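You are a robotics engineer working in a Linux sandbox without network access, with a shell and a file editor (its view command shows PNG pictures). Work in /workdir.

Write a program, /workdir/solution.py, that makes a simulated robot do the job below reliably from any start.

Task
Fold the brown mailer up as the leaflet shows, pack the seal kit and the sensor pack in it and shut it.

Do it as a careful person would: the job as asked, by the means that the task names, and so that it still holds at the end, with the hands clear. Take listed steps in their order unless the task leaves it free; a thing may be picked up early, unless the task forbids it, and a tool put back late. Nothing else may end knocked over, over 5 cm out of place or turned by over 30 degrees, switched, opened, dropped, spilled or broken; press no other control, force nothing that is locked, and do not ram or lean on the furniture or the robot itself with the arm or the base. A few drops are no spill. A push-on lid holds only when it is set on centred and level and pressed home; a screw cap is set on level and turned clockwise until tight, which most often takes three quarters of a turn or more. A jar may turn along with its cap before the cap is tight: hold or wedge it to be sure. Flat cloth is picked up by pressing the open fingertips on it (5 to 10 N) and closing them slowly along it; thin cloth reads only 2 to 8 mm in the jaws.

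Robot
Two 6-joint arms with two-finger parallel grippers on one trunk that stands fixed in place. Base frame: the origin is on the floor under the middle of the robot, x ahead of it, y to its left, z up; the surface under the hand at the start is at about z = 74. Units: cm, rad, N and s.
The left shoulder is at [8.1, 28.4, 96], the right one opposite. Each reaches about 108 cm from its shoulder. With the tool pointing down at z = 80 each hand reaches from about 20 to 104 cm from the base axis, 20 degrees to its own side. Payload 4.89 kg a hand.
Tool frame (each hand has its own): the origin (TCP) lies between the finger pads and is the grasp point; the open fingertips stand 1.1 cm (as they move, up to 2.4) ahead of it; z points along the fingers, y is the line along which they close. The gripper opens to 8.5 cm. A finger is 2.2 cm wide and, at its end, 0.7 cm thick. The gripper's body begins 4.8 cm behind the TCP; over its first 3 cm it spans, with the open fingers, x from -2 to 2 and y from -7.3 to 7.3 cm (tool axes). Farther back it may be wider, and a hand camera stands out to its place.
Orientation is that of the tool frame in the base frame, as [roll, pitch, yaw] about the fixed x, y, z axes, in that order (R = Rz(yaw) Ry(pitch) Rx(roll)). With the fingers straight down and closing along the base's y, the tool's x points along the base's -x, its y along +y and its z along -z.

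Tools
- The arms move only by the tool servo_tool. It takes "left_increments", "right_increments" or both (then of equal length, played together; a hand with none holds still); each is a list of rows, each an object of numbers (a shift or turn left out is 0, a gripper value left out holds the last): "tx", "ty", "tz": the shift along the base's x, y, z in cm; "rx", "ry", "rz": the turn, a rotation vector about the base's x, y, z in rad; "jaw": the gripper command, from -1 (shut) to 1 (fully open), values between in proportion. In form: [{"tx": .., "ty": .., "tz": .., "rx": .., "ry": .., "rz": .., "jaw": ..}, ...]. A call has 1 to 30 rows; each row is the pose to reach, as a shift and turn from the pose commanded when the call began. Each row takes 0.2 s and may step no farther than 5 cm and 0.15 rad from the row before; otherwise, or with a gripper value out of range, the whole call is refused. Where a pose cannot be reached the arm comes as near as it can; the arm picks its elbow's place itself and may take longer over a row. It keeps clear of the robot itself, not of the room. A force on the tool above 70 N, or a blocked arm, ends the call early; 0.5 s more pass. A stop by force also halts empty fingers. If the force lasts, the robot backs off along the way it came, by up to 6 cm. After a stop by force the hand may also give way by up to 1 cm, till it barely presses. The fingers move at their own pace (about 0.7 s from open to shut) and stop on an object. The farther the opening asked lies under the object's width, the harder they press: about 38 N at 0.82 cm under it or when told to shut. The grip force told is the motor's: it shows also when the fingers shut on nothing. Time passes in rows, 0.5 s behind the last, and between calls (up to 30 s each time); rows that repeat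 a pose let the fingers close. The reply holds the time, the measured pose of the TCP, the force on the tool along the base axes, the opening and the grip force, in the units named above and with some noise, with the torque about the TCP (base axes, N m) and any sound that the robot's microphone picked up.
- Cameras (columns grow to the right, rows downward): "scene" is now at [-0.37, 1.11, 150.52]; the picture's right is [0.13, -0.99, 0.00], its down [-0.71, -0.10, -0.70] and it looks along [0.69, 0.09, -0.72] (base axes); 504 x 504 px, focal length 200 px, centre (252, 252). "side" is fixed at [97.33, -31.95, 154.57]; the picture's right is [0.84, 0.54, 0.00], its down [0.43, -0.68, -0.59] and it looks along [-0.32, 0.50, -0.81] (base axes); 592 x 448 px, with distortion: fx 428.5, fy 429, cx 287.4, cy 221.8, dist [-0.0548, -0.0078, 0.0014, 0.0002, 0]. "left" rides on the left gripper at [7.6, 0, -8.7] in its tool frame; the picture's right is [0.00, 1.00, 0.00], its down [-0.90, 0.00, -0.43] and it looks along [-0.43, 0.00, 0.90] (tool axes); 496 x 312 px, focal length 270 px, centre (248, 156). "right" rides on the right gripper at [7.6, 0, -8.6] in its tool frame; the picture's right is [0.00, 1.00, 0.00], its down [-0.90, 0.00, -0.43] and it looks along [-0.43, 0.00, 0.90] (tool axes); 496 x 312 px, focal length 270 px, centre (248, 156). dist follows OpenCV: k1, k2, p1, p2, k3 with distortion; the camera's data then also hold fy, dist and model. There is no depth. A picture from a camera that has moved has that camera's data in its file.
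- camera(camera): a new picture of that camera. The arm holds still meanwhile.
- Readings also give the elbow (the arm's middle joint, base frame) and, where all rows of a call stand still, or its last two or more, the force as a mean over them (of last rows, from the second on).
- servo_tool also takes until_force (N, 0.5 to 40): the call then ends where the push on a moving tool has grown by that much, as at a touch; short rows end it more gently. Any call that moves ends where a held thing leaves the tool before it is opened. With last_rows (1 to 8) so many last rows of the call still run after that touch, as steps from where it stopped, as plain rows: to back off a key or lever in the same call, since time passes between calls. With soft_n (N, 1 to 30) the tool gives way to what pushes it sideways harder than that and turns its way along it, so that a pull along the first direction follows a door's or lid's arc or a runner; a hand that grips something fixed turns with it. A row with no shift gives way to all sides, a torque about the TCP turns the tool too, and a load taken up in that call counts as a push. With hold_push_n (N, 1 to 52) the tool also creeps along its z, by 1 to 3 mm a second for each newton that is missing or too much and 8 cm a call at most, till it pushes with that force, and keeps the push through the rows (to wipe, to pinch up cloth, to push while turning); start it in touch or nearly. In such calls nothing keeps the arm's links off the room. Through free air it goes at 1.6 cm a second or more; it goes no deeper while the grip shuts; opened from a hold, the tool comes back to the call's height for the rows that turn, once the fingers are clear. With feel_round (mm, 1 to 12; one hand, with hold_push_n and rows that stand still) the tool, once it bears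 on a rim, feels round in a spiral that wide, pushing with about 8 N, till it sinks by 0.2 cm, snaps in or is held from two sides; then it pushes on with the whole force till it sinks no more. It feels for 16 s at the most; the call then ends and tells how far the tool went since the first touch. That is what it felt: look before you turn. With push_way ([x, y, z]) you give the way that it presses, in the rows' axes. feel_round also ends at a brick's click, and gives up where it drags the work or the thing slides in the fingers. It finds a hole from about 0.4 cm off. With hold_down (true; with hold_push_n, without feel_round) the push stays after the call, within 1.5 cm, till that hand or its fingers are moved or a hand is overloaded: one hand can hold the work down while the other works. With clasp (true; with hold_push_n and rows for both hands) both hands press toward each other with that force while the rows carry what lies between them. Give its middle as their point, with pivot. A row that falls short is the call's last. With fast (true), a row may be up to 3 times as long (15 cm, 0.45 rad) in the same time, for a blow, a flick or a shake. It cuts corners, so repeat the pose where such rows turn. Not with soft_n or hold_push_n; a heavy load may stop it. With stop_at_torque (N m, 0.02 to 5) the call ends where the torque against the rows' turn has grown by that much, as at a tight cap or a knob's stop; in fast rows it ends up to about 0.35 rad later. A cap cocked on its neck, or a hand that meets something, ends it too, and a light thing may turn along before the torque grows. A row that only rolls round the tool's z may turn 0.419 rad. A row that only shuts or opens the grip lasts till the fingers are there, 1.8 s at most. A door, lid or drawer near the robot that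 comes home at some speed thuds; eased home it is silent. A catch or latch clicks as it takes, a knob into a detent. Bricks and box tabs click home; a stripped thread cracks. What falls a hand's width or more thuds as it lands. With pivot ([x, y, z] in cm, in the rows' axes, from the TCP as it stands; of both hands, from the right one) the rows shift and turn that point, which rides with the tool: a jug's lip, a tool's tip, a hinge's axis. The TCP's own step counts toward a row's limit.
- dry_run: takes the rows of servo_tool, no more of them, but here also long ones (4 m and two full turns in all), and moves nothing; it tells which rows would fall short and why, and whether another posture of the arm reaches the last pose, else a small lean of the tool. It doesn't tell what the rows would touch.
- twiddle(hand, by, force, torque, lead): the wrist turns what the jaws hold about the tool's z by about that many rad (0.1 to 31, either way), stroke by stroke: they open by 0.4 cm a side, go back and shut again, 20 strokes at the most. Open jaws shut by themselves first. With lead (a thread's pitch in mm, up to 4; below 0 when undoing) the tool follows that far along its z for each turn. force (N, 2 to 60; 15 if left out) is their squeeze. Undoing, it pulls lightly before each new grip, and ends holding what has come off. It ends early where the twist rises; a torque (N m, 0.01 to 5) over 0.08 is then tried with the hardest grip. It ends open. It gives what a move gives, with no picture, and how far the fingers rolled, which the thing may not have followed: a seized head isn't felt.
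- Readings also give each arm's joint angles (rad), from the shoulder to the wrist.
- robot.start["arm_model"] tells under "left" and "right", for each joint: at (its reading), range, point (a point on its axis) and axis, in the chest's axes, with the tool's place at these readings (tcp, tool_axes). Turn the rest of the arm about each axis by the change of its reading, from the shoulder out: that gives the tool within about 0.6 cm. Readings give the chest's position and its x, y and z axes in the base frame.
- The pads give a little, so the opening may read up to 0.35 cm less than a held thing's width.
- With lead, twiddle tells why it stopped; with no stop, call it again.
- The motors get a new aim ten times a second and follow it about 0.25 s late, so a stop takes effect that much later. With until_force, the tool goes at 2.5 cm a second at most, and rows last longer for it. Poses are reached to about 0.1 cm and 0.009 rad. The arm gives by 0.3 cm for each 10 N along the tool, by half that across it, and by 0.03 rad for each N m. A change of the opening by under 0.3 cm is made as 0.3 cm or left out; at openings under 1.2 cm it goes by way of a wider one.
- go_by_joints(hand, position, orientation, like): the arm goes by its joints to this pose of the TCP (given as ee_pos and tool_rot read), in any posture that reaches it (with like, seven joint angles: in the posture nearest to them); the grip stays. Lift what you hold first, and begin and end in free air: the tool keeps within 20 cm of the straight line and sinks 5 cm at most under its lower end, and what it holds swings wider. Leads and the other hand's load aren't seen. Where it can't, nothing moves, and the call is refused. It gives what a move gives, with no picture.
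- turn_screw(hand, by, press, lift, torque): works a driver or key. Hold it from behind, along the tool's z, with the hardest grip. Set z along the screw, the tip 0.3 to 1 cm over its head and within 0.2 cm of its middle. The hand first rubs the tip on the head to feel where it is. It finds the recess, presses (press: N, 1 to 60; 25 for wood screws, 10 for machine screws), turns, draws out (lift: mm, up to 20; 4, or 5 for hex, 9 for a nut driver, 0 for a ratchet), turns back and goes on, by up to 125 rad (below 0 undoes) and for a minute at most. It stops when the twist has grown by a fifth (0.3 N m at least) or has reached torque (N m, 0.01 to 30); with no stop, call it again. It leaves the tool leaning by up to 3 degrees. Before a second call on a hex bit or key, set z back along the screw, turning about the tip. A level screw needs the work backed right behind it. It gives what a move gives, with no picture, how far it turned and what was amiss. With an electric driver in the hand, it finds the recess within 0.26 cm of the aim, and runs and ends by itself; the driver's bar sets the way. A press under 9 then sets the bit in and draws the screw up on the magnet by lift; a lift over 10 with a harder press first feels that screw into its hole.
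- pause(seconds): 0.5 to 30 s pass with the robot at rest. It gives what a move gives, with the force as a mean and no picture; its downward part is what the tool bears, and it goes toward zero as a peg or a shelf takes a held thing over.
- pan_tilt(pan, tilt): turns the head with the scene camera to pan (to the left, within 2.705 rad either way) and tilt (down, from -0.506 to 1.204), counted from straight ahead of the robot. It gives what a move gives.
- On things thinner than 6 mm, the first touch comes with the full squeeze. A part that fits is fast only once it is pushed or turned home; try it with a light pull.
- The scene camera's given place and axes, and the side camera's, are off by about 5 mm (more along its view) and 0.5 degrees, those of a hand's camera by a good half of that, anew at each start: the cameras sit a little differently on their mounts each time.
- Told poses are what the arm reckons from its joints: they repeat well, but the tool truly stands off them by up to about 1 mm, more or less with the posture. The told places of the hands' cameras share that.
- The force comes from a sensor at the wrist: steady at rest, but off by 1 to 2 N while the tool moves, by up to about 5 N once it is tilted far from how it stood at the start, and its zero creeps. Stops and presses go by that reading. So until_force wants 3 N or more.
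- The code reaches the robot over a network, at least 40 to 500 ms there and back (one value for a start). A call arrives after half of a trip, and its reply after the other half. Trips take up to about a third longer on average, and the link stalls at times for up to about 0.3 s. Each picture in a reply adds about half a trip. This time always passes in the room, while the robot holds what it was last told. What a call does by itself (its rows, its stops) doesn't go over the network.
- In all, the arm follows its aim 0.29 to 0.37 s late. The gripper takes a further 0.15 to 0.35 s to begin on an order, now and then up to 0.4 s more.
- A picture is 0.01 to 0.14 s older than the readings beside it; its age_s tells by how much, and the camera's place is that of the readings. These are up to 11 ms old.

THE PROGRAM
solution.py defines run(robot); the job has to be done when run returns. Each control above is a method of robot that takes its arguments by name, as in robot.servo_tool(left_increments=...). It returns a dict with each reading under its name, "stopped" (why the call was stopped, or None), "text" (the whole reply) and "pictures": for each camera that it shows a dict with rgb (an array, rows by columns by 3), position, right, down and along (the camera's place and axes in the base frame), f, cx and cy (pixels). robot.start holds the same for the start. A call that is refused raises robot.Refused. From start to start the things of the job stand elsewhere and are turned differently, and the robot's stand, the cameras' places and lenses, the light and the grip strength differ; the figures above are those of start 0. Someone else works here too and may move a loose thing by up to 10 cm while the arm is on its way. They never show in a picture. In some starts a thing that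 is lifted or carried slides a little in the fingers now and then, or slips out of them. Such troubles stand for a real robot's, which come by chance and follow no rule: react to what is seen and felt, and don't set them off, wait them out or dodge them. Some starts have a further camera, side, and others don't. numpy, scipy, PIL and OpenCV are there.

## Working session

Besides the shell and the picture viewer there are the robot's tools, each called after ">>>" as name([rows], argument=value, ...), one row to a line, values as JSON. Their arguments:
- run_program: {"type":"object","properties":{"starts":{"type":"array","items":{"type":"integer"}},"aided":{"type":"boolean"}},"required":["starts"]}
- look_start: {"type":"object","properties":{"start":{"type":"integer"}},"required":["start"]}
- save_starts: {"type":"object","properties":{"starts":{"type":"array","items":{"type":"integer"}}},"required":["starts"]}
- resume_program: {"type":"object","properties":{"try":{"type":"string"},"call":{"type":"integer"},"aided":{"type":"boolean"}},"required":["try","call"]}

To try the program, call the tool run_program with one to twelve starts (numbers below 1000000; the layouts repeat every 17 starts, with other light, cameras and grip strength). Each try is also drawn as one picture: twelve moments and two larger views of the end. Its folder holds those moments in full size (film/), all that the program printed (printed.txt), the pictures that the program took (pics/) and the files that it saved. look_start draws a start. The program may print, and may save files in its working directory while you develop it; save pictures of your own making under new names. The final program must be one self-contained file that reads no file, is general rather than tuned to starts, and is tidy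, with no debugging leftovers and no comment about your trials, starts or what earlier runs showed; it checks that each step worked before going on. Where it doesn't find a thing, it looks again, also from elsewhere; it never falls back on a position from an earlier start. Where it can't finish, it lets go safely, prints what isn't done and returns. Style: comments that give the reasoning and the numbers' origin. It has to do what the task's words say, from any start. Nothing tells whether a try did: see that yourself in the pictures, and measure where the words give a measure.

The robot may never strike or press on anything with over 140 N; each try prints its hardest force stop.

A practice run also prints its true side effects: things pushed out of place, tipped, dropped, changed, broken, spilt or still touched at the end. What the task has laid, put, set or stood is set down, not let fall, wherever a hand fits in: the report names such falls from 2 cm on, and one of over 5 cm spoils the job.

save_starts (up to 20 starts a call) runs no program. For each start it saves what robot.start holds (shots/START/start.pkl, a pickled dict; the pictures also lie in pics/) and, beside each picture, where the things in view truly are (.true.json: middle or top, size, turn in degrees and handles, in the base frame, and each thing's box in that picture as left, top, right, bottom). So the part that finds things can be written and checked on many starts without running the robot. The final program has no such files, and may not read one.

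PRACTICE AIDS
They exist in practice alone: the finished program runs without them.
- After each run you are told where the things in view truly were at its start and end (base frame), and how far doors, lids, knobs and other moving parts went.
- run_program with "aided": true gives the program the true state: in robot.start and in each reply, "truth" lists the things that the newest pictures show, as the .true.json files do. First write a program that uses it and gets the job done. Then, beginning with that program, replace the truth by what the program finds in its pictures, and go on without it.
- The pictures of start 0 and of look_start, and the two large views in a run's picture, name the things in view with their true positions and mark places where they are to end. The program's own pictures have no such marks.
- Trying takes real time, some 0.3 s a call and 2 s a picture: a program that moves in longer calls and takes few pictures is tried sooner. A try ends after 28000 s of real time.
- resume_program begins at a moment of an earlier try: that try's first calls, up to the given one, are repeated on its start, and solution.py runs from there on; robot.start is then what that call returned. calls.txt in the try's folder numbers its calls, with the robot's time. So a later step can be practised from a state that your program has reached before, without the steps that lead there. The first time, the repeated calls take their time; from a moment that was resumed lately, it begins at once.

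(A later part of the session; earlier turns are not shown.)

```bash
cd /workdir && ls && wc -l src/*.py && cat src/a_motion.py src/b_mailer.py
```

```text
build.py
fake.py
geo.py
gview.py
kin.py
kv.py
lib0.py
my
pics
rect.py
runs
shots
sim.py
solution.py
src
src_bak1
start0
state.py
stats.py
t.py
v1.py
v2.py
  209 src/a_motion.py
   55 src/b_mailer.py
  229 src/c_vision.py
  108 src/d_eyes.py
   85 src/dev.py
  349 src/e_fold.py
  134 src/f_pack.py
  108 src/g_job.py
 1277 total
import cv2
import numpy as np
from scipy.spatial.transform import Rotation

HANDS = ("left", "right")
X, Y, Z = np.eye(3)
TABLE = 74.0        # the top's height, as given
CARD = 0.28         # the board's thickness
PAD_HALF = 1.1      # half a finger's width
PAD_THICK = 0.7     # a finger's thickness at its end


class Trouble(Exception):
    """A step failed in a way that another attempt will not cure."""


def vec(*v):
    return np.array(v, float)


def unit(v):
    v = np.asarray(v, float)
    return v / np.linalg.norm(v)


def rot(axis, deg):
    return Rotation.from_rotvec(unit(axis) * np.radians(deg)).as_matrix()


def rotvec(R):
    return Rotation.from_matrix(R).as_rotvec()


def wrap(deg):
    return (deg + 180.0) % 360.0 - 180.0


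def heading(deg):
    return vec(np.cos(np.radians(deg)), np.sin(np.radians(deg)), 0)


def tool(camera, lean=X, deg=0.0):
    """Fingers down with the hand camera toward `camera`, then the wrist leant toward `lean`."""
    x = unit(camera)
    return rot(np.cross(Z, lean), deg) @ np.column_stack([x, np.cross(-Z, x), -Z])


def tip_ahead(gap):
    """How far the fingertips stand ahead of the TCP: they swing on links as they close."""
    return float(np.interp(gap, [0, 2.1, 4.3, 6.4, 8.5], [2.4, 2.37, 2.15, 1.75, 1.1]))


def bulk(R, way, depth):
    """How far the last `depth` cm of the shut fingers stand out along `way` from their tip's middle."""
    x, y, z = np.asarray(way, float) @ R
    sections = (PAD_HALF, PAD_THICK, 0.0), (1.3, 1.25, 0.6), (1.3, 1.25 + 0.43 * (depth - 0.6), depth)
    return max(abs(x) * a + abs(y) * b - z * c for a, b, c in sections)


def split_turn(R):
    """An orientation as a lean (rotation vector) after a spin (deg) from 'camera toward the robot'."""
    axis = np.cross(-Z, R[:, 2])
    lean = axis / max(np.linalg.norm(axis), 1e-9) * np.arccos(np.clip(-R[2, 2], -1, 1))
    x = Rotation.from_rotvec(-lean).apply(R[:, 0])
    return lean, np.degrees(np.arctan2(-x[1], -x[0]))


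def join_turn(lean, spin):
    return Rotation.from_rotvec(lean).as_matrix() @ tool(-heading(spin))


class Frame:
    """A frame lying on the table. It turns fingertip poses into TCP poses (position, axes, gap)."""

    def __init__(self, x=0.0, y=0.0, yaw=0.0):
        self.origin, self.yaw, self.R = vec(x, y, TABLE), yaw, rot(Z, yaw)

    def world(self, p):
        return self.origin + np.asarray(p, float) @ self.R.T

    def local(self, p):
        return (np.asarray(p, float) - self.origin) @ self.R

    def pose(self, p, R, gap=0.0, at=(0.0, 0.0)):
        """The pose that puts the point `at` (tool x, y) of the fingertips' end plane on p."""
        return self.world(p - R @ vec(*at, tip_ahead(gap))), self.R @ R, gap


class Arms:
    """Both arms, commanded by absolute poses."""

    def __init__(self, robot):
        self.robot = robot
        self.reply = robot.start
        self.aim = {h: (*self.measured(h), self.gap(h)) for h in HANDS}
        self.clicked = False

    def measured(self, hand):
        return (np.array(self.reply[hand + "_ee_pos"], float),
                Rotation.from_euler("xyz", self.reply[hand + "_tool_rot"]).as_matrix())

    def gap(self, hand):
        return float(np.clip(self.reply[hand + "_finger_gap"], 0, 8.5))

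    def force(self, hand):
        return np.array(self.reply.get(hand + "_mean force", self.reply[hand + "_contact_force"]), float)

    def tip(self, hand, at=(0.0, 0.0)):
        p, R = self.measured(hand)
        return p + R @ vec(*at, tip_ahead(self.gap(hand)))

    def rows(self, hand, poses, step, turn):
        """Poses joined by straight lines, in rows of at most `step` cm and `turn` rad."""
        p0, R0, gap0 = self.aim[hand]
        out = []
        for p, R, gap in poses:
            w = rotvec(R @ R0.T)
            n = int(max(1, np.ceil(np.linalg.norm(p - p0) / step), np.ceil(np.linalg.norm(w) / turn)))
            for f in np.arange(1, n + 1) / n:
                out.append((p0 + f * (p - p0), Rotation.from_rotvec(f * w).as_matrix() @ R0, gap))
            p0, R0, gap0 = p, R, gap
        return out

    def increments(self, hand, rows):
        p0, R0, _ = self.aim[hand]
        keys = ("tx", "ty", "tz", "rx", "ry", "rz", "jaw")
        return [dict(zip(keys, map(float, [*(p - p0), *rotvec(R @ R0.T), np.clip(gap / 4.25 - 1, -1, 1)])))
                for p, R, gap in rows]

    def move(self, hand, *poses, step=4.0, turn=0.12, **options):
        return self.move_both({hand: poses}, step, turn, **options)

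    def move_both(self, paths, step=4.0, turn=0.12, **options):
        """Runs the paths. Returns None, 'touch' (until_force was met), 'short' or 'stopped'."""
        todo = {h: self.rows(h, poses, step, turn) for h, poses in paths.items()}
        for _ in range(60):
            n = min(30, max(len(rows) for rows in todo.values()))
            now = {h: (rows + rows[-1:] * n)[:n] for h, rows in todo.items()}
            self.reply = self.robot.servo_tool(
                **{h + "_increments": self.increments(h, rows) for h, rows in now.items()}, **options)
            why = self.reply["stopped"] or ""
            self.clicked |= "click" in str(self.reply.get("heard", ""))
            short = any("out of reach" in key for key in self.reply)
            exact = not (why or short or "hold_push_n" in options)
            for h, rows in now.items():
                self.aim[h] = rows[-1] if exact else (*self.measured(h), rows[-1][2])
            if "held thing" in why:
                # Card that lay against both fingers counts as held, so its leaving ends a call.
                n = int(why.split("row ")[1].split()[0].strip(":,")) - 1
                todo = {h: self.rows(h, rows[n:] or rows[-1:], step, turn) for h, rows in todo.items()}
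                continue
            if why:
                return "touch" if "as much as was asked" in why else "stopped"
            if short:
                return "short"
            if all(len(rows) <= n for rows in todo.values()):
                return None
            todo = {h: rows[n:] or rows[-1:] for h, rows in todo.items()}
        return "stopped"

    def shifted(self, hand, by, gap=None):
        p, R, now = self.aim[hand]
        return p + by, R, now if gap is None else gap

    def stay(self, hand, rows=3, gap=None, **options):
        return self.move(hand, *[self.shifted(hand, 0, gap)] * rows, **options)

    def wait(self, seconds):
        self.reply = self.robot.pause(seconds=seconds)

    def route(self, hand, goal, height):
        """Up to `height`, across, and down. The spin never passes the last joint's end stop."""
        (p0, R0, gap0), (p1, R1, gap1) = self.aim[hand], goal
        a, b = vec(*p0[:2], max(p0[2], height)), vec(*p1[:2], max(p1[2], height))
        (lean0, spin0), (lean1, spin1) = split_turn(R0), split_turn(R1)
        n = int(1 + (abs(spin1 - spin0) + np.degrees(np.linalg.norm(lean1 - lean0))) // 20)
        across = [(a + f * (b - a), join_turn(lean0 + f * (lean1 - lean0), spin0 + f * (spin1 - spin0)), gap1)
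                  for f in np.arange(1, n + 1) / n]
        return [(a, R0, gap0)] + across + [goal]

    def travel(self, hand, goal, height=TABLE + 14):
        if self.move(hand, *self.route(hand, goal, height), goal):
            raise Trouble(f"the {hand} hand could not get to its place")
        if np.linalg.norm(self.measured(hand)[0] - goal[0]) > 0.2:
            self.settle(hand)
            self.move(hand, goal, goal)

    def settle(self, hand):
        """In free air, takes the measured pose as the commanded one: a press leaves them apart."""
        self.stay(hand, 2)
        self.aim[hand] = *self.measured(hand), self.aim[hand][2]

    def travel_both(self, goals, height):
        self.move_both({h: self.route(h, goal, height) + [goal] * 2 for h, goal in goals.items()})

    def touch(self, hand, way, force=3.0, step=0.1):
        """Creeps along `way` (cm, base axes) till it touches; tells whether it did."""
        return self.move(hand, self.shifted(hand, way), step=step, until_force=force) == "touch"

    def press(self, hand, force, keep=True):
        """From just above the card, presses down on it and, with keep, goes on pressing."""
        if not self.touch(hand, -2.0 * Z, 4.0, 0.15):
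            raise Trouble("there was nothing to press on")
        self.stay(hand, 5, hold_push_n=force, push_way=[0, 0, -1], hold_down=keep)

    def release(self, hand, way=Z):
        """Ends a press. The aim lies up to 1.5 cm deeper than the hand, so it backs off by more."""
        self.move(hand, self.shifted(hand, 3.0 * unit(way)), step=0.6)
        self.settle(hand)


# The blank, in the mailer's frame: x along its length, y toward the lid, origin mid-base. The
# sizes were measured on it in hand camera pictures; hinges lie at half the board's thickness.
HALF_X, HALF_Y, WALL = 8.8, 5.25, 5.45
LID, FLAP, EAR = 10.2, 4.85, 4.85
EAR_X, WING_X = 8.5, 7.7            # hinges of the ears and of the lid's wings
OUTER, RIM, INNER = 5.5, 0.73, 5.22  # a rolled side: outer wall, wall top and inner wall
TOP = OUTER + CARD                   # height of a rolled side
SIDES = {"left": -1, "right": 1}


def blank():
    """Panels as name: (parent, a point of the hinge, the way away from it, flat outline)."""
    def mirrored(half):
        return half + [(-x, y) for x, y in half[::-1]]

    def strip(x0, x1, y):
        return [(x0, -y), (x1, -y), (x1, y), (x0, y)]
    top = HALF_Y + WALL
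    notch = [(1.1 * np.cos(a), -top + 1.1 * np.sin(a)) for a in np.radians([0, 30, 60, 85])]
    panels = {
        "base": (None, (0, 0), X, strip(-HALF_X, HALF_X, HALF_Y)),
        "front": ("base", (0, -HALF_Y), -Y, mirrored([(EAR_X, -HALF_Y), (EAR_X, -top)] + notch)),
        "back": ("base", (0, HALF_Y), Y, mirrored([(EAR_X, HALF_Y), (EAR_X, top)])),
        "lid": ("back", (0, top), Y, mirrored([(WING_X, top), (WING_X, top + LID)])),
        "flap": ("lid", (0, top + LID), Y, mirrored([(7.2, 20.9), (7.2, 24.0), (6.7, 25.25), (5.5, 25.75)])),
    }
    rim, inner, end = HALF_X + OUTER, HALF_X + OUTER + RIM, HALF_X + OUTER + RIM + INNER
    ear = [(EAR_X, 5.6), (EAR_X + EAR, 5.6), (EAR_X + EAR, 8.95), (10.8, 10.4), (EAR_X, 10.5)]
    tabbed = [(inner, 4.9), (end, 4.6), (end, 3.6), (end + 0.3, 3.4), (end + 0.3, 2.0), (end, 1.8)]
    wing = [(WING_X, 11.0), (9.3, 11.5), (10, 12), (11, 13.2), (12.25, 15), (12.25, 18.5), (WING_X, 20.2)]
    for side, s in SIDES.items():
        for name, parent, hinge, outline in (
                ("front ear", "front", EAR_X, [(x, -y) for x, y in ear]),
                ("back ear", "back", EAR_X, ear),
                ("wing", "lid", WING_X, wing),
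                ("outer", "base", HALF_X, strip(HALF_X, rim, 5.4)),
                ("rim", side + " outer", rim, strip(rim, inner, 4.9)),
                ("inner", side + " rim", inner, tabbed + [(x, -y) for x, y in tabbed[::-1]])):
            panels[f"{side} {name}"] = (parent, (s * hinge, 0), s * X, [(s * x, y) for x, y in outline])
    return panels


PANELS = blank()


def fold(angles):
    """Each panel's (R, t), which takes its flat points to their place at these angles (deg)."""
    placed = {}
    for name, (parent, hinge, out, _) in PANELS.items():
        R0, t0 = placed.get(parent, (np.eye(3), np.zeros(3)))
        pivot, R = vec(*hinge, CARD / 2), rot(np.cross(out, Z), angles.get(name, 0.0))
        placed[name] = R0 @ R, t0 + R0 @ (pivot - R @ pivot)
    return placed
```

```bash
cd /workdir && cat src/c_vision.py src/d_eyes.py
```

```text
# "Warmth" is log(red / blue) over that of the grey top. In bright and dim light of any cast it is
# 0.4 to 0.7 on card, over 1.3 on the orange pack and under -0.9 on the blue kit.
CARD_WARMTH = 0.24
ITEMS = {"seal kit": dict(size=vec(7.2, 5.0), label=vec(5.1, 3.9), warmth=-0.6),
         "sensor pack": dict(size=vec(8.0, 4.4), label=vec(5.85, 3.3), warmth=1.05)}
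ITEM_HEIGHT = 1.6
PER_CM = 2      # pixels to the cm in plans of the top
PLAN_X, PLAN_Y = np.meshgrid(np.arange(25, 115, 1 / PER_CM), np.arange(-65, 65, 1 / PER_CM))


class View:
    """One picture: where points fall in it, and what its pixels are made of."""

    def __init__(self, picture, mount, cast=None):
        self.told = np.array(picture["position"], float)
        self.axes = np.column_stack([picture[k] for k in ("right", "down", "along")])
        self.f, self.centre = picture["f"], vec(picture["cx"], picture["cy"]) - 0.5
        self.mount = mount      # how the camera truly sits: shift (cm) and turn (deg) in its own axes
        rgb = cv2.GaussianBlur(picture["rgb"].astype(np.float32), (0, 0), 0.6)
        self.light = rgb.mean(axis=2)
        warmth = np.log((rgb[..., 0] + 8) / (rgb[..., 2] + 8))
        if cast is None:
            lit = warmth[self.light > 45]
            cast = np.median(lit[np.abs(lit - np.percentile(lit, 35)) < 0.12])
        self.cast, self.warmth = cast, warmth - np.float32(cast)
        self.seen = np.ones(warmth.shape, np.uint8)

    def camera(self):
        return self.told + self.axes @ self.mount[:3], self.axes @ Rotation.from_rotvec(self.mount[3:6], True).as_matrix()

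    def project(self, points):
        position, axes = self.camera()
        q = (points - position) @ axes
        return self.centre + self.f * q[..., :2] / np.maximum(q[..., 2:], 1.0)

    def onto(self, pixels, point, normal=Z):
        """Where the rays through these pixels meet a plane."""
        position, axes = self.camera()
        rays = np.c_[(pixels - self.centre) / self.f, np.ones(len(pixels))] @ axes.T
        return position + rays * ((point - position) @ normal / (rays @ normal))[:, None]

    def hide_gripper(self, p, R, gap, own):
        """Leaves out a gripper, with a margin for the camera's mount. Of its own it sees the fingers."""
        tip = tip_ahead(gap) + 0.7
        finger = (gap / 2 - 0.4, tip), (gap / 2 + 1.6, tip), (gap / 2 + 4.5, -4), (0, -4), (7.5, -4 if own else -8)
        parts = [[(x, s * y, z) for y, z in finger for x in (-1.7, 1.7)] for s in (-1, 1)]
        if not own:
            parts.append([(x, y, z) for x in (-5, 5) for y in (-5, 5) for z in (-5, -28)] + [(10.5, 0, -7), (10.5, 0, -13)])
        for part in parts:
            pixels = np.clip(self.project(p + np.array(part) @ R.T), -4000, 4000)
            cv2.fillConvexPoly(self.seen, cv2.convexHull(pixels.astype(np.int32)), 0)

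    def card(self):
        """1 on card, -1 on anything else, 0 where the fingers are in the way."""
        return np.where(self.warmth > CARD_WARMTH, 1, -1).astype(np.float32) * self.seen

    def plan(self, image):
        """An image of this view as it lies on the top: rows run along y, columns along x."""
        return sample(image, self.project(np.dstack([PLAN_X, PLAN_Y, np.full_like(PLAN_X, TABLE)])))


def sample(image, pixels):
    return cv2.remap(image.astype(np.float32), pixels.astype(np.float32), None, cv2.INTER_LINEAR)


def table_edge(view):
    """The x of the top's front edge. Its black band is the darkest thin line across the view."""
    xs = PLAN_X[0]
    light = np.median(view.plan(view.light)[np.abs(PLAN_Y[:, 0]) < 40], axis=0)
    near = np.arange(4 * PER_CM, np.searchsorted(xs, 80))
    band = near[np.argmin(light[near] / np.minimum(light[near - 3 * PER_CM], light[near + 3 * PER_CM]))]
    rise = light[band:band + 3 * PER_CM + 1]
    return float(xs[band + np.argmax(rise > (rise[0] + rise[-1]) / 2)])


def prisms(box, angles):
    """Each panel's outline in the room, as (lower face, upper face)."""
    placed = fold(angles)
    return [box.world(np.array([[(*p, z) for p in PANELS[name][3]] for z in (0, CARD)]) @ R.T + t)
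            for name, (R, t) in placed.items()]


def paint(shape, faces):
    """The silhouette of prisms given in pixels."""
    mask = np.zeros(shape, np.uint8)
    for pair in faces:
        lower, upper = np.round(np.clip(pair, -4000, 8000) * 16).astype(np.int32)
        for polygon in [lower, upper, *np.stack([lower, upper, np.roll(upper, 1, 0), np.roll(lower, 1, 0)], 1)]:
            cv2.fillPoly(mask, [polygon], 1, shift=4)
    return mask


def silhouette(view, box, angles, scale=1):
    return paint([n * scale for n in view.seen.shape], [(view.project(p) + 0.5) * scale - 0.5 for p in prisms(box, angles)])


def search(view, angles, near):
    """The mailer's rough place: its silhouette is tried on the plan at every place and turn."""
    card, size, best = view.plan(view.card()), 40 * PER_CM, (0.0, None)
    card = cv2.copyMakeBorder(card, *[size] * 4, cv2.BORDER_CONSTANT, value=0)
    for yaw in range(-180, 180, 5):
        box = Frame(*near[:2], yaw)
        flat = [view.onto(view.project(p).reshape(-1, 2), box.origin)[:, :2].reshape(2, -1, 2) for p in prisms(box, angles)]
        inside = paint((2 * size + 1,) * 2, [(p - near[:2]) * PER_CM + size for p in flat]).astype(np.float32)
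        # Card in a band round the silhouette counts against it, or a wooden top would match too.
        shape = 2 * inside - cv2.dilate(inside, np.ones((5 * PER_CM + 1,) * 2))
        _, score, _, (column, row) = cv2.minMaxLoc(cv2.matchTemplate(card, shape, cv2.TM_CCORR))
        if score / np.abs(shape).sum() > best[0]:
            best = score / np.abs(shape).sum(), Frame(PLAN_X[row, column], PLAN_Y[row, column], yaw)
    return best


def edge_points(spacing=0.6):
    """Points round both faces of every panel: their panel, flat place and the way along the edge."""
    points = []
    for i, (*_, outline) in enumerate(PANELS.values()):
        for a, b in zip(np.array(outline), np.roll(outline, -1, 0)):
            n = int(np.linalg.norm(b - a) / spacing)
            points += [(i, *(a + (k + 0.5) / n * (b - a)), z, *unit(b - a), 0) for k in range(n) for z in (0, CARD)]
    points = np.array(points)
    return points[:, 0].astype(int), points[:, 1:4], points[:, 4:]


EDGE_PANEL, EDGE_POINT, EDGE_WAY = edge_points()


def edges_in_room(box, angles, along=0.0):
    R, t = (np.array(a)[EDGE_PANEL] for a in zip(*fold(angles).values()))
    return box.world(np.einsum("nij,nj->ni", R, EDGE_POINT + along * EDGE_WAY) + t)


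def match_edges(view, box, angles, reach):
    """The model's points that lie on its silhouette, their normals, and how far along these the
    card's outline is in the picture (nan where there is none within `reach` pixels)."""
    fine = 4
    mask = silhouette(view, box, angles, fine)
    pixels = view.project(edges_in_room(box, angles))
    way = view.project(edges_in_room(box, angles, 0.1)) - pixels
    normal = way[:, ::-1] * (1, -1) / np.maximum(np.linalg.norm(way, axis=1, keepdims=True), 1e-6)

    def covered(offset):
        at = np.round((pixels + offset * normal + 0.5) * fine - 0.5).astype(int)
        return mask[np.clip(at[:, 1], 0, mask.shape[0] - 1), np.clip(at[:, 0], 0, mask.shape[1] - 1)].astype(int)
    outward = (covered(-0.5) & covered(-2.5)) - (covered(0.5) | covered(2.5)) == 1
    inward = (covered(0.5) & covered(2.5)) - (covered(-0.5) | covered(-2.5)) == 1
    normal[inward] *= -1
    steps = np.arange(-reach, reach + 0.1, 0.5)
    lines = pixels[:, None] + steps[:, None] * normal[:, None]
    keep = np.flatnonzero((outward | inward) & (sample(view.seen, lines).min(axis=1) > 0.99))
    if not len(keep):
        return keep, normal[keep], pixels[keep], np.zeros(0)
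    over = sample(view.warmth, lines[keep]) - CARD_WARMTH
    crossing = (over[:, :-1] > 0) & (over[:, 1:] <= 0)
    at = np.where(crossing, steps[:-1] + 0.5 * over[:, :-1] / np.maximum(over[:, :-1] - over[:, 1:], 1e-6), np.inf)
    offset = at[np.arange(len(keep)), np.abs(at).argmin(axis=1)]
    return keep, normal[keep], pixels[keep], np.where(np.isfinite(offset), offset, np.nan)


def fit(views, box, angles, free=(), mounts=()):
    """Fits the mailer's place, the `free` hinges and the cameras' `mounts` to the card's outline.

    Returns the place, the angles and the share of the model's outline that the pictures confirm.
    """
    def unpack(x):
        for mount, values in zip(mounts, x[3 + len(free):].reshape(-1, 7)):
            mount[:] = values
        return Frame(*x[:3]), {**angles, **dict(zip(free, x[3:]))}

    x = np.concatenate([[*box.origin[:2], box.yaw], [angles.get(name, 0.0) for name in free], *mounts])
    prior = np.concatenate([x[:3 + len(free)], np.zeros(7 * len(mounts))])
    # The mounts are told to be off by about 3 mm and 0.3 degrees; blur moves an outline by 0.5 pixel.
    spread = np.concatenate([[50, 50, 90], np.full(len(free), 4.0), *[[0.3] * 6 + [0.5]] * len(mounts)])
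    for reach in (16, 10, 6, 4, 3, 3):
        matches = [match_edges(view, *unpack(x), reach) for view in views]

        def residuals(x):
            points = edges_in_room(*unpack(x))
            return np.concatenate([
                (((view.project(points[keep]) - pixels) * normal).sum(axis=1) + view.mount[6] - offset)[~np.isnan(offset)]
                for view, (keep, normal, pixels, offset) in zip(views, matches)])
        r = residuals(x)
        J = np.column_stack([(residuals(x + 1e-3 * d) - r) / 1e-3 for d in np.eye(len(x))])
        step = np.zeros(len(x))
        for _ in range(4):
            weighted = J.T / (1 + ((r + J @ step) / (reach / 4)) ** 2)
            step = -np.linalg.solve(weighted @ J + np.diag(spread ** -2.0), weighted @ r + (x - prior) / spread ** 2)
        x = x + step
    total = sum(len(keep) for keep, *_ in matches)
    return *unpack(x), float(np.sum(np.abs(residuals(x)) < 2.0) / max(total, 60))


def find_item(view, name, height):
    """An item whose upper face is at this height: (middle of that face, yaw of its length, whether
    all of it was seen), or None."""
    item, found = ITEMS[name], []
    colour = view.warmth / item["warmth"]

    def shapes(level, holes):
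        mask = cv2.morphologyEx((colour > level).astype(np.uint8), cv2.MORPH_CLOSE, np.ones((3, 3)))
        contours, links = cv2.findContours(mask, cv2.RETR_CCOMP, cv2.CHAIN_APPROX_SIMPLE)
        for contour, link in zip(contours, links[0] if contours else ()):
            hull = cv2.convexHull(contour)
            if (link[3] >= 0) == holes and cv2.contourArea(hull) > 60:
                flat = view.onto(hull[:, 0].astype(float), height * Z)[:, :2].astype(np.float32)
                middle, sides, deg = cv2.minAreaRect(flat)
                if 35 < middle[0] < 110 and abs(middle[1]) < 62:
                    filled = cv2.contourArea(flat) > 0.85 * sides[0] * sides[1]
                    yield vec(*middle, height), deg + 90 * (sides[1] > sides[0]), np.sort(sides)[::-1], filled

    def colour_of_ends(middle, yaw):
        """The colour between the label and each of the item's ends."""
        end = (item["size"][0] + item["label"][0]) / 4
        points = [[middle + s * end * heading(yaw) + v * heading(yaw + 90) for v in (-1, 0, 1)] for s in (-1, 1)]
        return np.median(sample(colour, view.project(np.array(points))), axis=1).min()

    # The white label is a hole in the item's colour on the middle of its upper face.
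    for middle, yaw, size, filled in shapes(0.6, holes=True):
        misfit = np.abs(size / item["label"] - 1).max()
        if filled and misfit < 0.2 and colour_of_ends(middle, yaw) > 1:
            found.append((misfit, middle, yaw, True))
            DIMS(name, size)
    # Half hidden or upside down, it is still a patch of colour, which its sides make a little larger.
    for middle, yaw, size, filled in shapes(1.1, holes=False):
        misfit = np.abs(size - item["size"] - 0.4).max()
        if misfit < 2.0:
            found.append((1 + misfit, middle, yaw, filled and misfit < 0.7))
    return min(found, key=lambda f: f[0])[1:] if found else None


CAMERA = vec(7.6, 0, -8.7)              # a hand camera's place in its tool's frame
SIGHT = vec(-0.326, 0, 0.945)           # a line of sight of it that passes well above the fingers
HIGH = TABLE + 24                       # the hands clear the upright lid and flap (20.7 cm) here


class Eyes:
    """Keeps track of the mailer's place and folds, and finds the items."""

    def __init__(self, arms):
        self.arms = arms
        self.mounts = {camera: np.zeros(7) for camera in ("scene", *HANDS)}
        self.casts = {}
        self.edge = None        # x of the top's front edge
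        self.box = None         # the mailer's frame
        self.folds = {}         # the angles that its hinges should have by now
        self.views = []         # the pictures in which it was last seen

    def picture(self, camera):
        arms = self.arms
        picture = arms.robot.camera(camera=camera)["pictures"][camera]
        # A camera's first picture is a wide one, in which the grey top prevails and gives the cast.
        view = View(picture, self.mounts[camera], self.casts.get(camera))
        self.casts[camera] = view.cast
        for hand in HANDS:
            view.hide_gripper(*arms.measured(hand), arms.gap(hand), hand == camera)
        KEEP(camera, picture, view)
        return view

    def withdraw(self, *hands):
        """Takes hands out to their sides, from where they overlook their halves of the top."""
        self.arms.travel_both({h: (vec(self.edge + 5 if self.edge else 55, -SIDES[h] * 36, TABLE + 32), tool(-X), 8.5)
                               for h in hands}, HIGH)

    def outlook(self, hand, azimuth=118, lean=22, distance=46):
        """The pose from which a hand's camera sees the mailer, obliquely from the hand's own side."""
        middle = np.vstack([faces[0] for faces in prisms(self.box, self.folds)]).mean(axis=0)
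        out = heading(-SIDES[hand] * azimuth)
        R = tool(out, out, lean)
        return middle - R @ (distance * SIGHT + CAMERA), R, 8.5

    def find_mailer(self):
        """Searches the whole top with the head's camera."""
        self.withdraw(*HANDS)
        for pan, tilt in ((0.0, 0.85), (0.3, 0.7), (-0.3, 1.0)):
            self.arms.reply = self.arms.robot.pan_tilt(pan=pan, tilt=tilt)
            view = self.picture("scene")
            self.edge = self.edge or table_edge(view)
            score, box = search(view, self.folds, (self.box or Frame(self.edge + 18)).origin)
            LOG(f"search {score:.2f} edge {self.edge:.1f}")
            if score > 0.55:
                self.box = fit([view], box, self.folds)[0]
                return
        raise Trouble("the mailer is not to be seen")

    def look(self, *hands):
        """Measures the mailer's place with these hands' cameras (both if none is named)."""
        for azimuth in (118, 145, 100):
            self.arms.travel_both({h: self.outlook(h, azimuth) for h in hands or HANDS}, HIGH)
            self.views = [self.picture(h) for h in hands or HANDS]
            box, angles, share = fit(self.views, self.box, self.folds, [n for n in self.folds if self.folds[n]])
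            SEEN(box, angles, share, self)
            if share > 0.55:
                self.box = box
                return
            if not hands:
                self.find_mailer()
        raise Trouble("the mailer does not look as it should")

    def calibrate(self):
        """Finds how the hand cameras sit on their mounts, from views of the flat blank.

        An error of a mount turns with the hand while the blank stays, so the views differ in spin.
        """
        views = list(self.views)
        for hand in HANDS:
            s = -SIDES[hand]
            for azimuth, height in ((80, 17), (255, 19)):
                place = self.box.origin + vec(-5, 3 + s * (8 if azimuth < 180 else 13), height)
                self.arms.travel_both({hand: (place, tool(heading(s * azimuth)), 8.5)}, TABLE + 15)
                views.append(self.picture(hand))
            self.arms.travel_both({hand: self.outlook(hand)}, TABLE + 15)
        self.box, _, share = fit(views, self.box, {}, mounts=[self.mounts[h] for h in HANDS])
        SEEN(self.box, {}, share, self)
        print(np.round([self.mounts[h] for h in HANDS], 2))

    def survey(self, names):
        """Rough places (middle, yaw) of items that lie on the top; it looks from several places."""
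        found = {}
        self.withdraw(*HANDS)
        for ahead, aside in ((None, None), (14, 22), (2, 46), (22, 38), (2, 16)):
            if ahead:
                self.arms.travel_both({h: (vec(min(self.edge + ahead, 78), -SIDES[h] * aside, TABLE + 28), tool(-X), 8.5)
                                       for h in HANDS}, HIGH)
            for view in map(self.picture, HANDS):
                for name in names:
                    sight = find_item(view, name, TABLE + ITEM_HEIGHT)
                    if sight and not (name in found and found[name][2]):
                        found[name] = sight
            if all(name in found and found[name][2] for name in names):
                break
        if ahead:
            self.withdraw(*HANDS)
        for name in names:
            if name not in found:
                raise Trouble(f"the {name} is not to be seen")
        return {name: sight[:2] for name, sight in found.items()}
```

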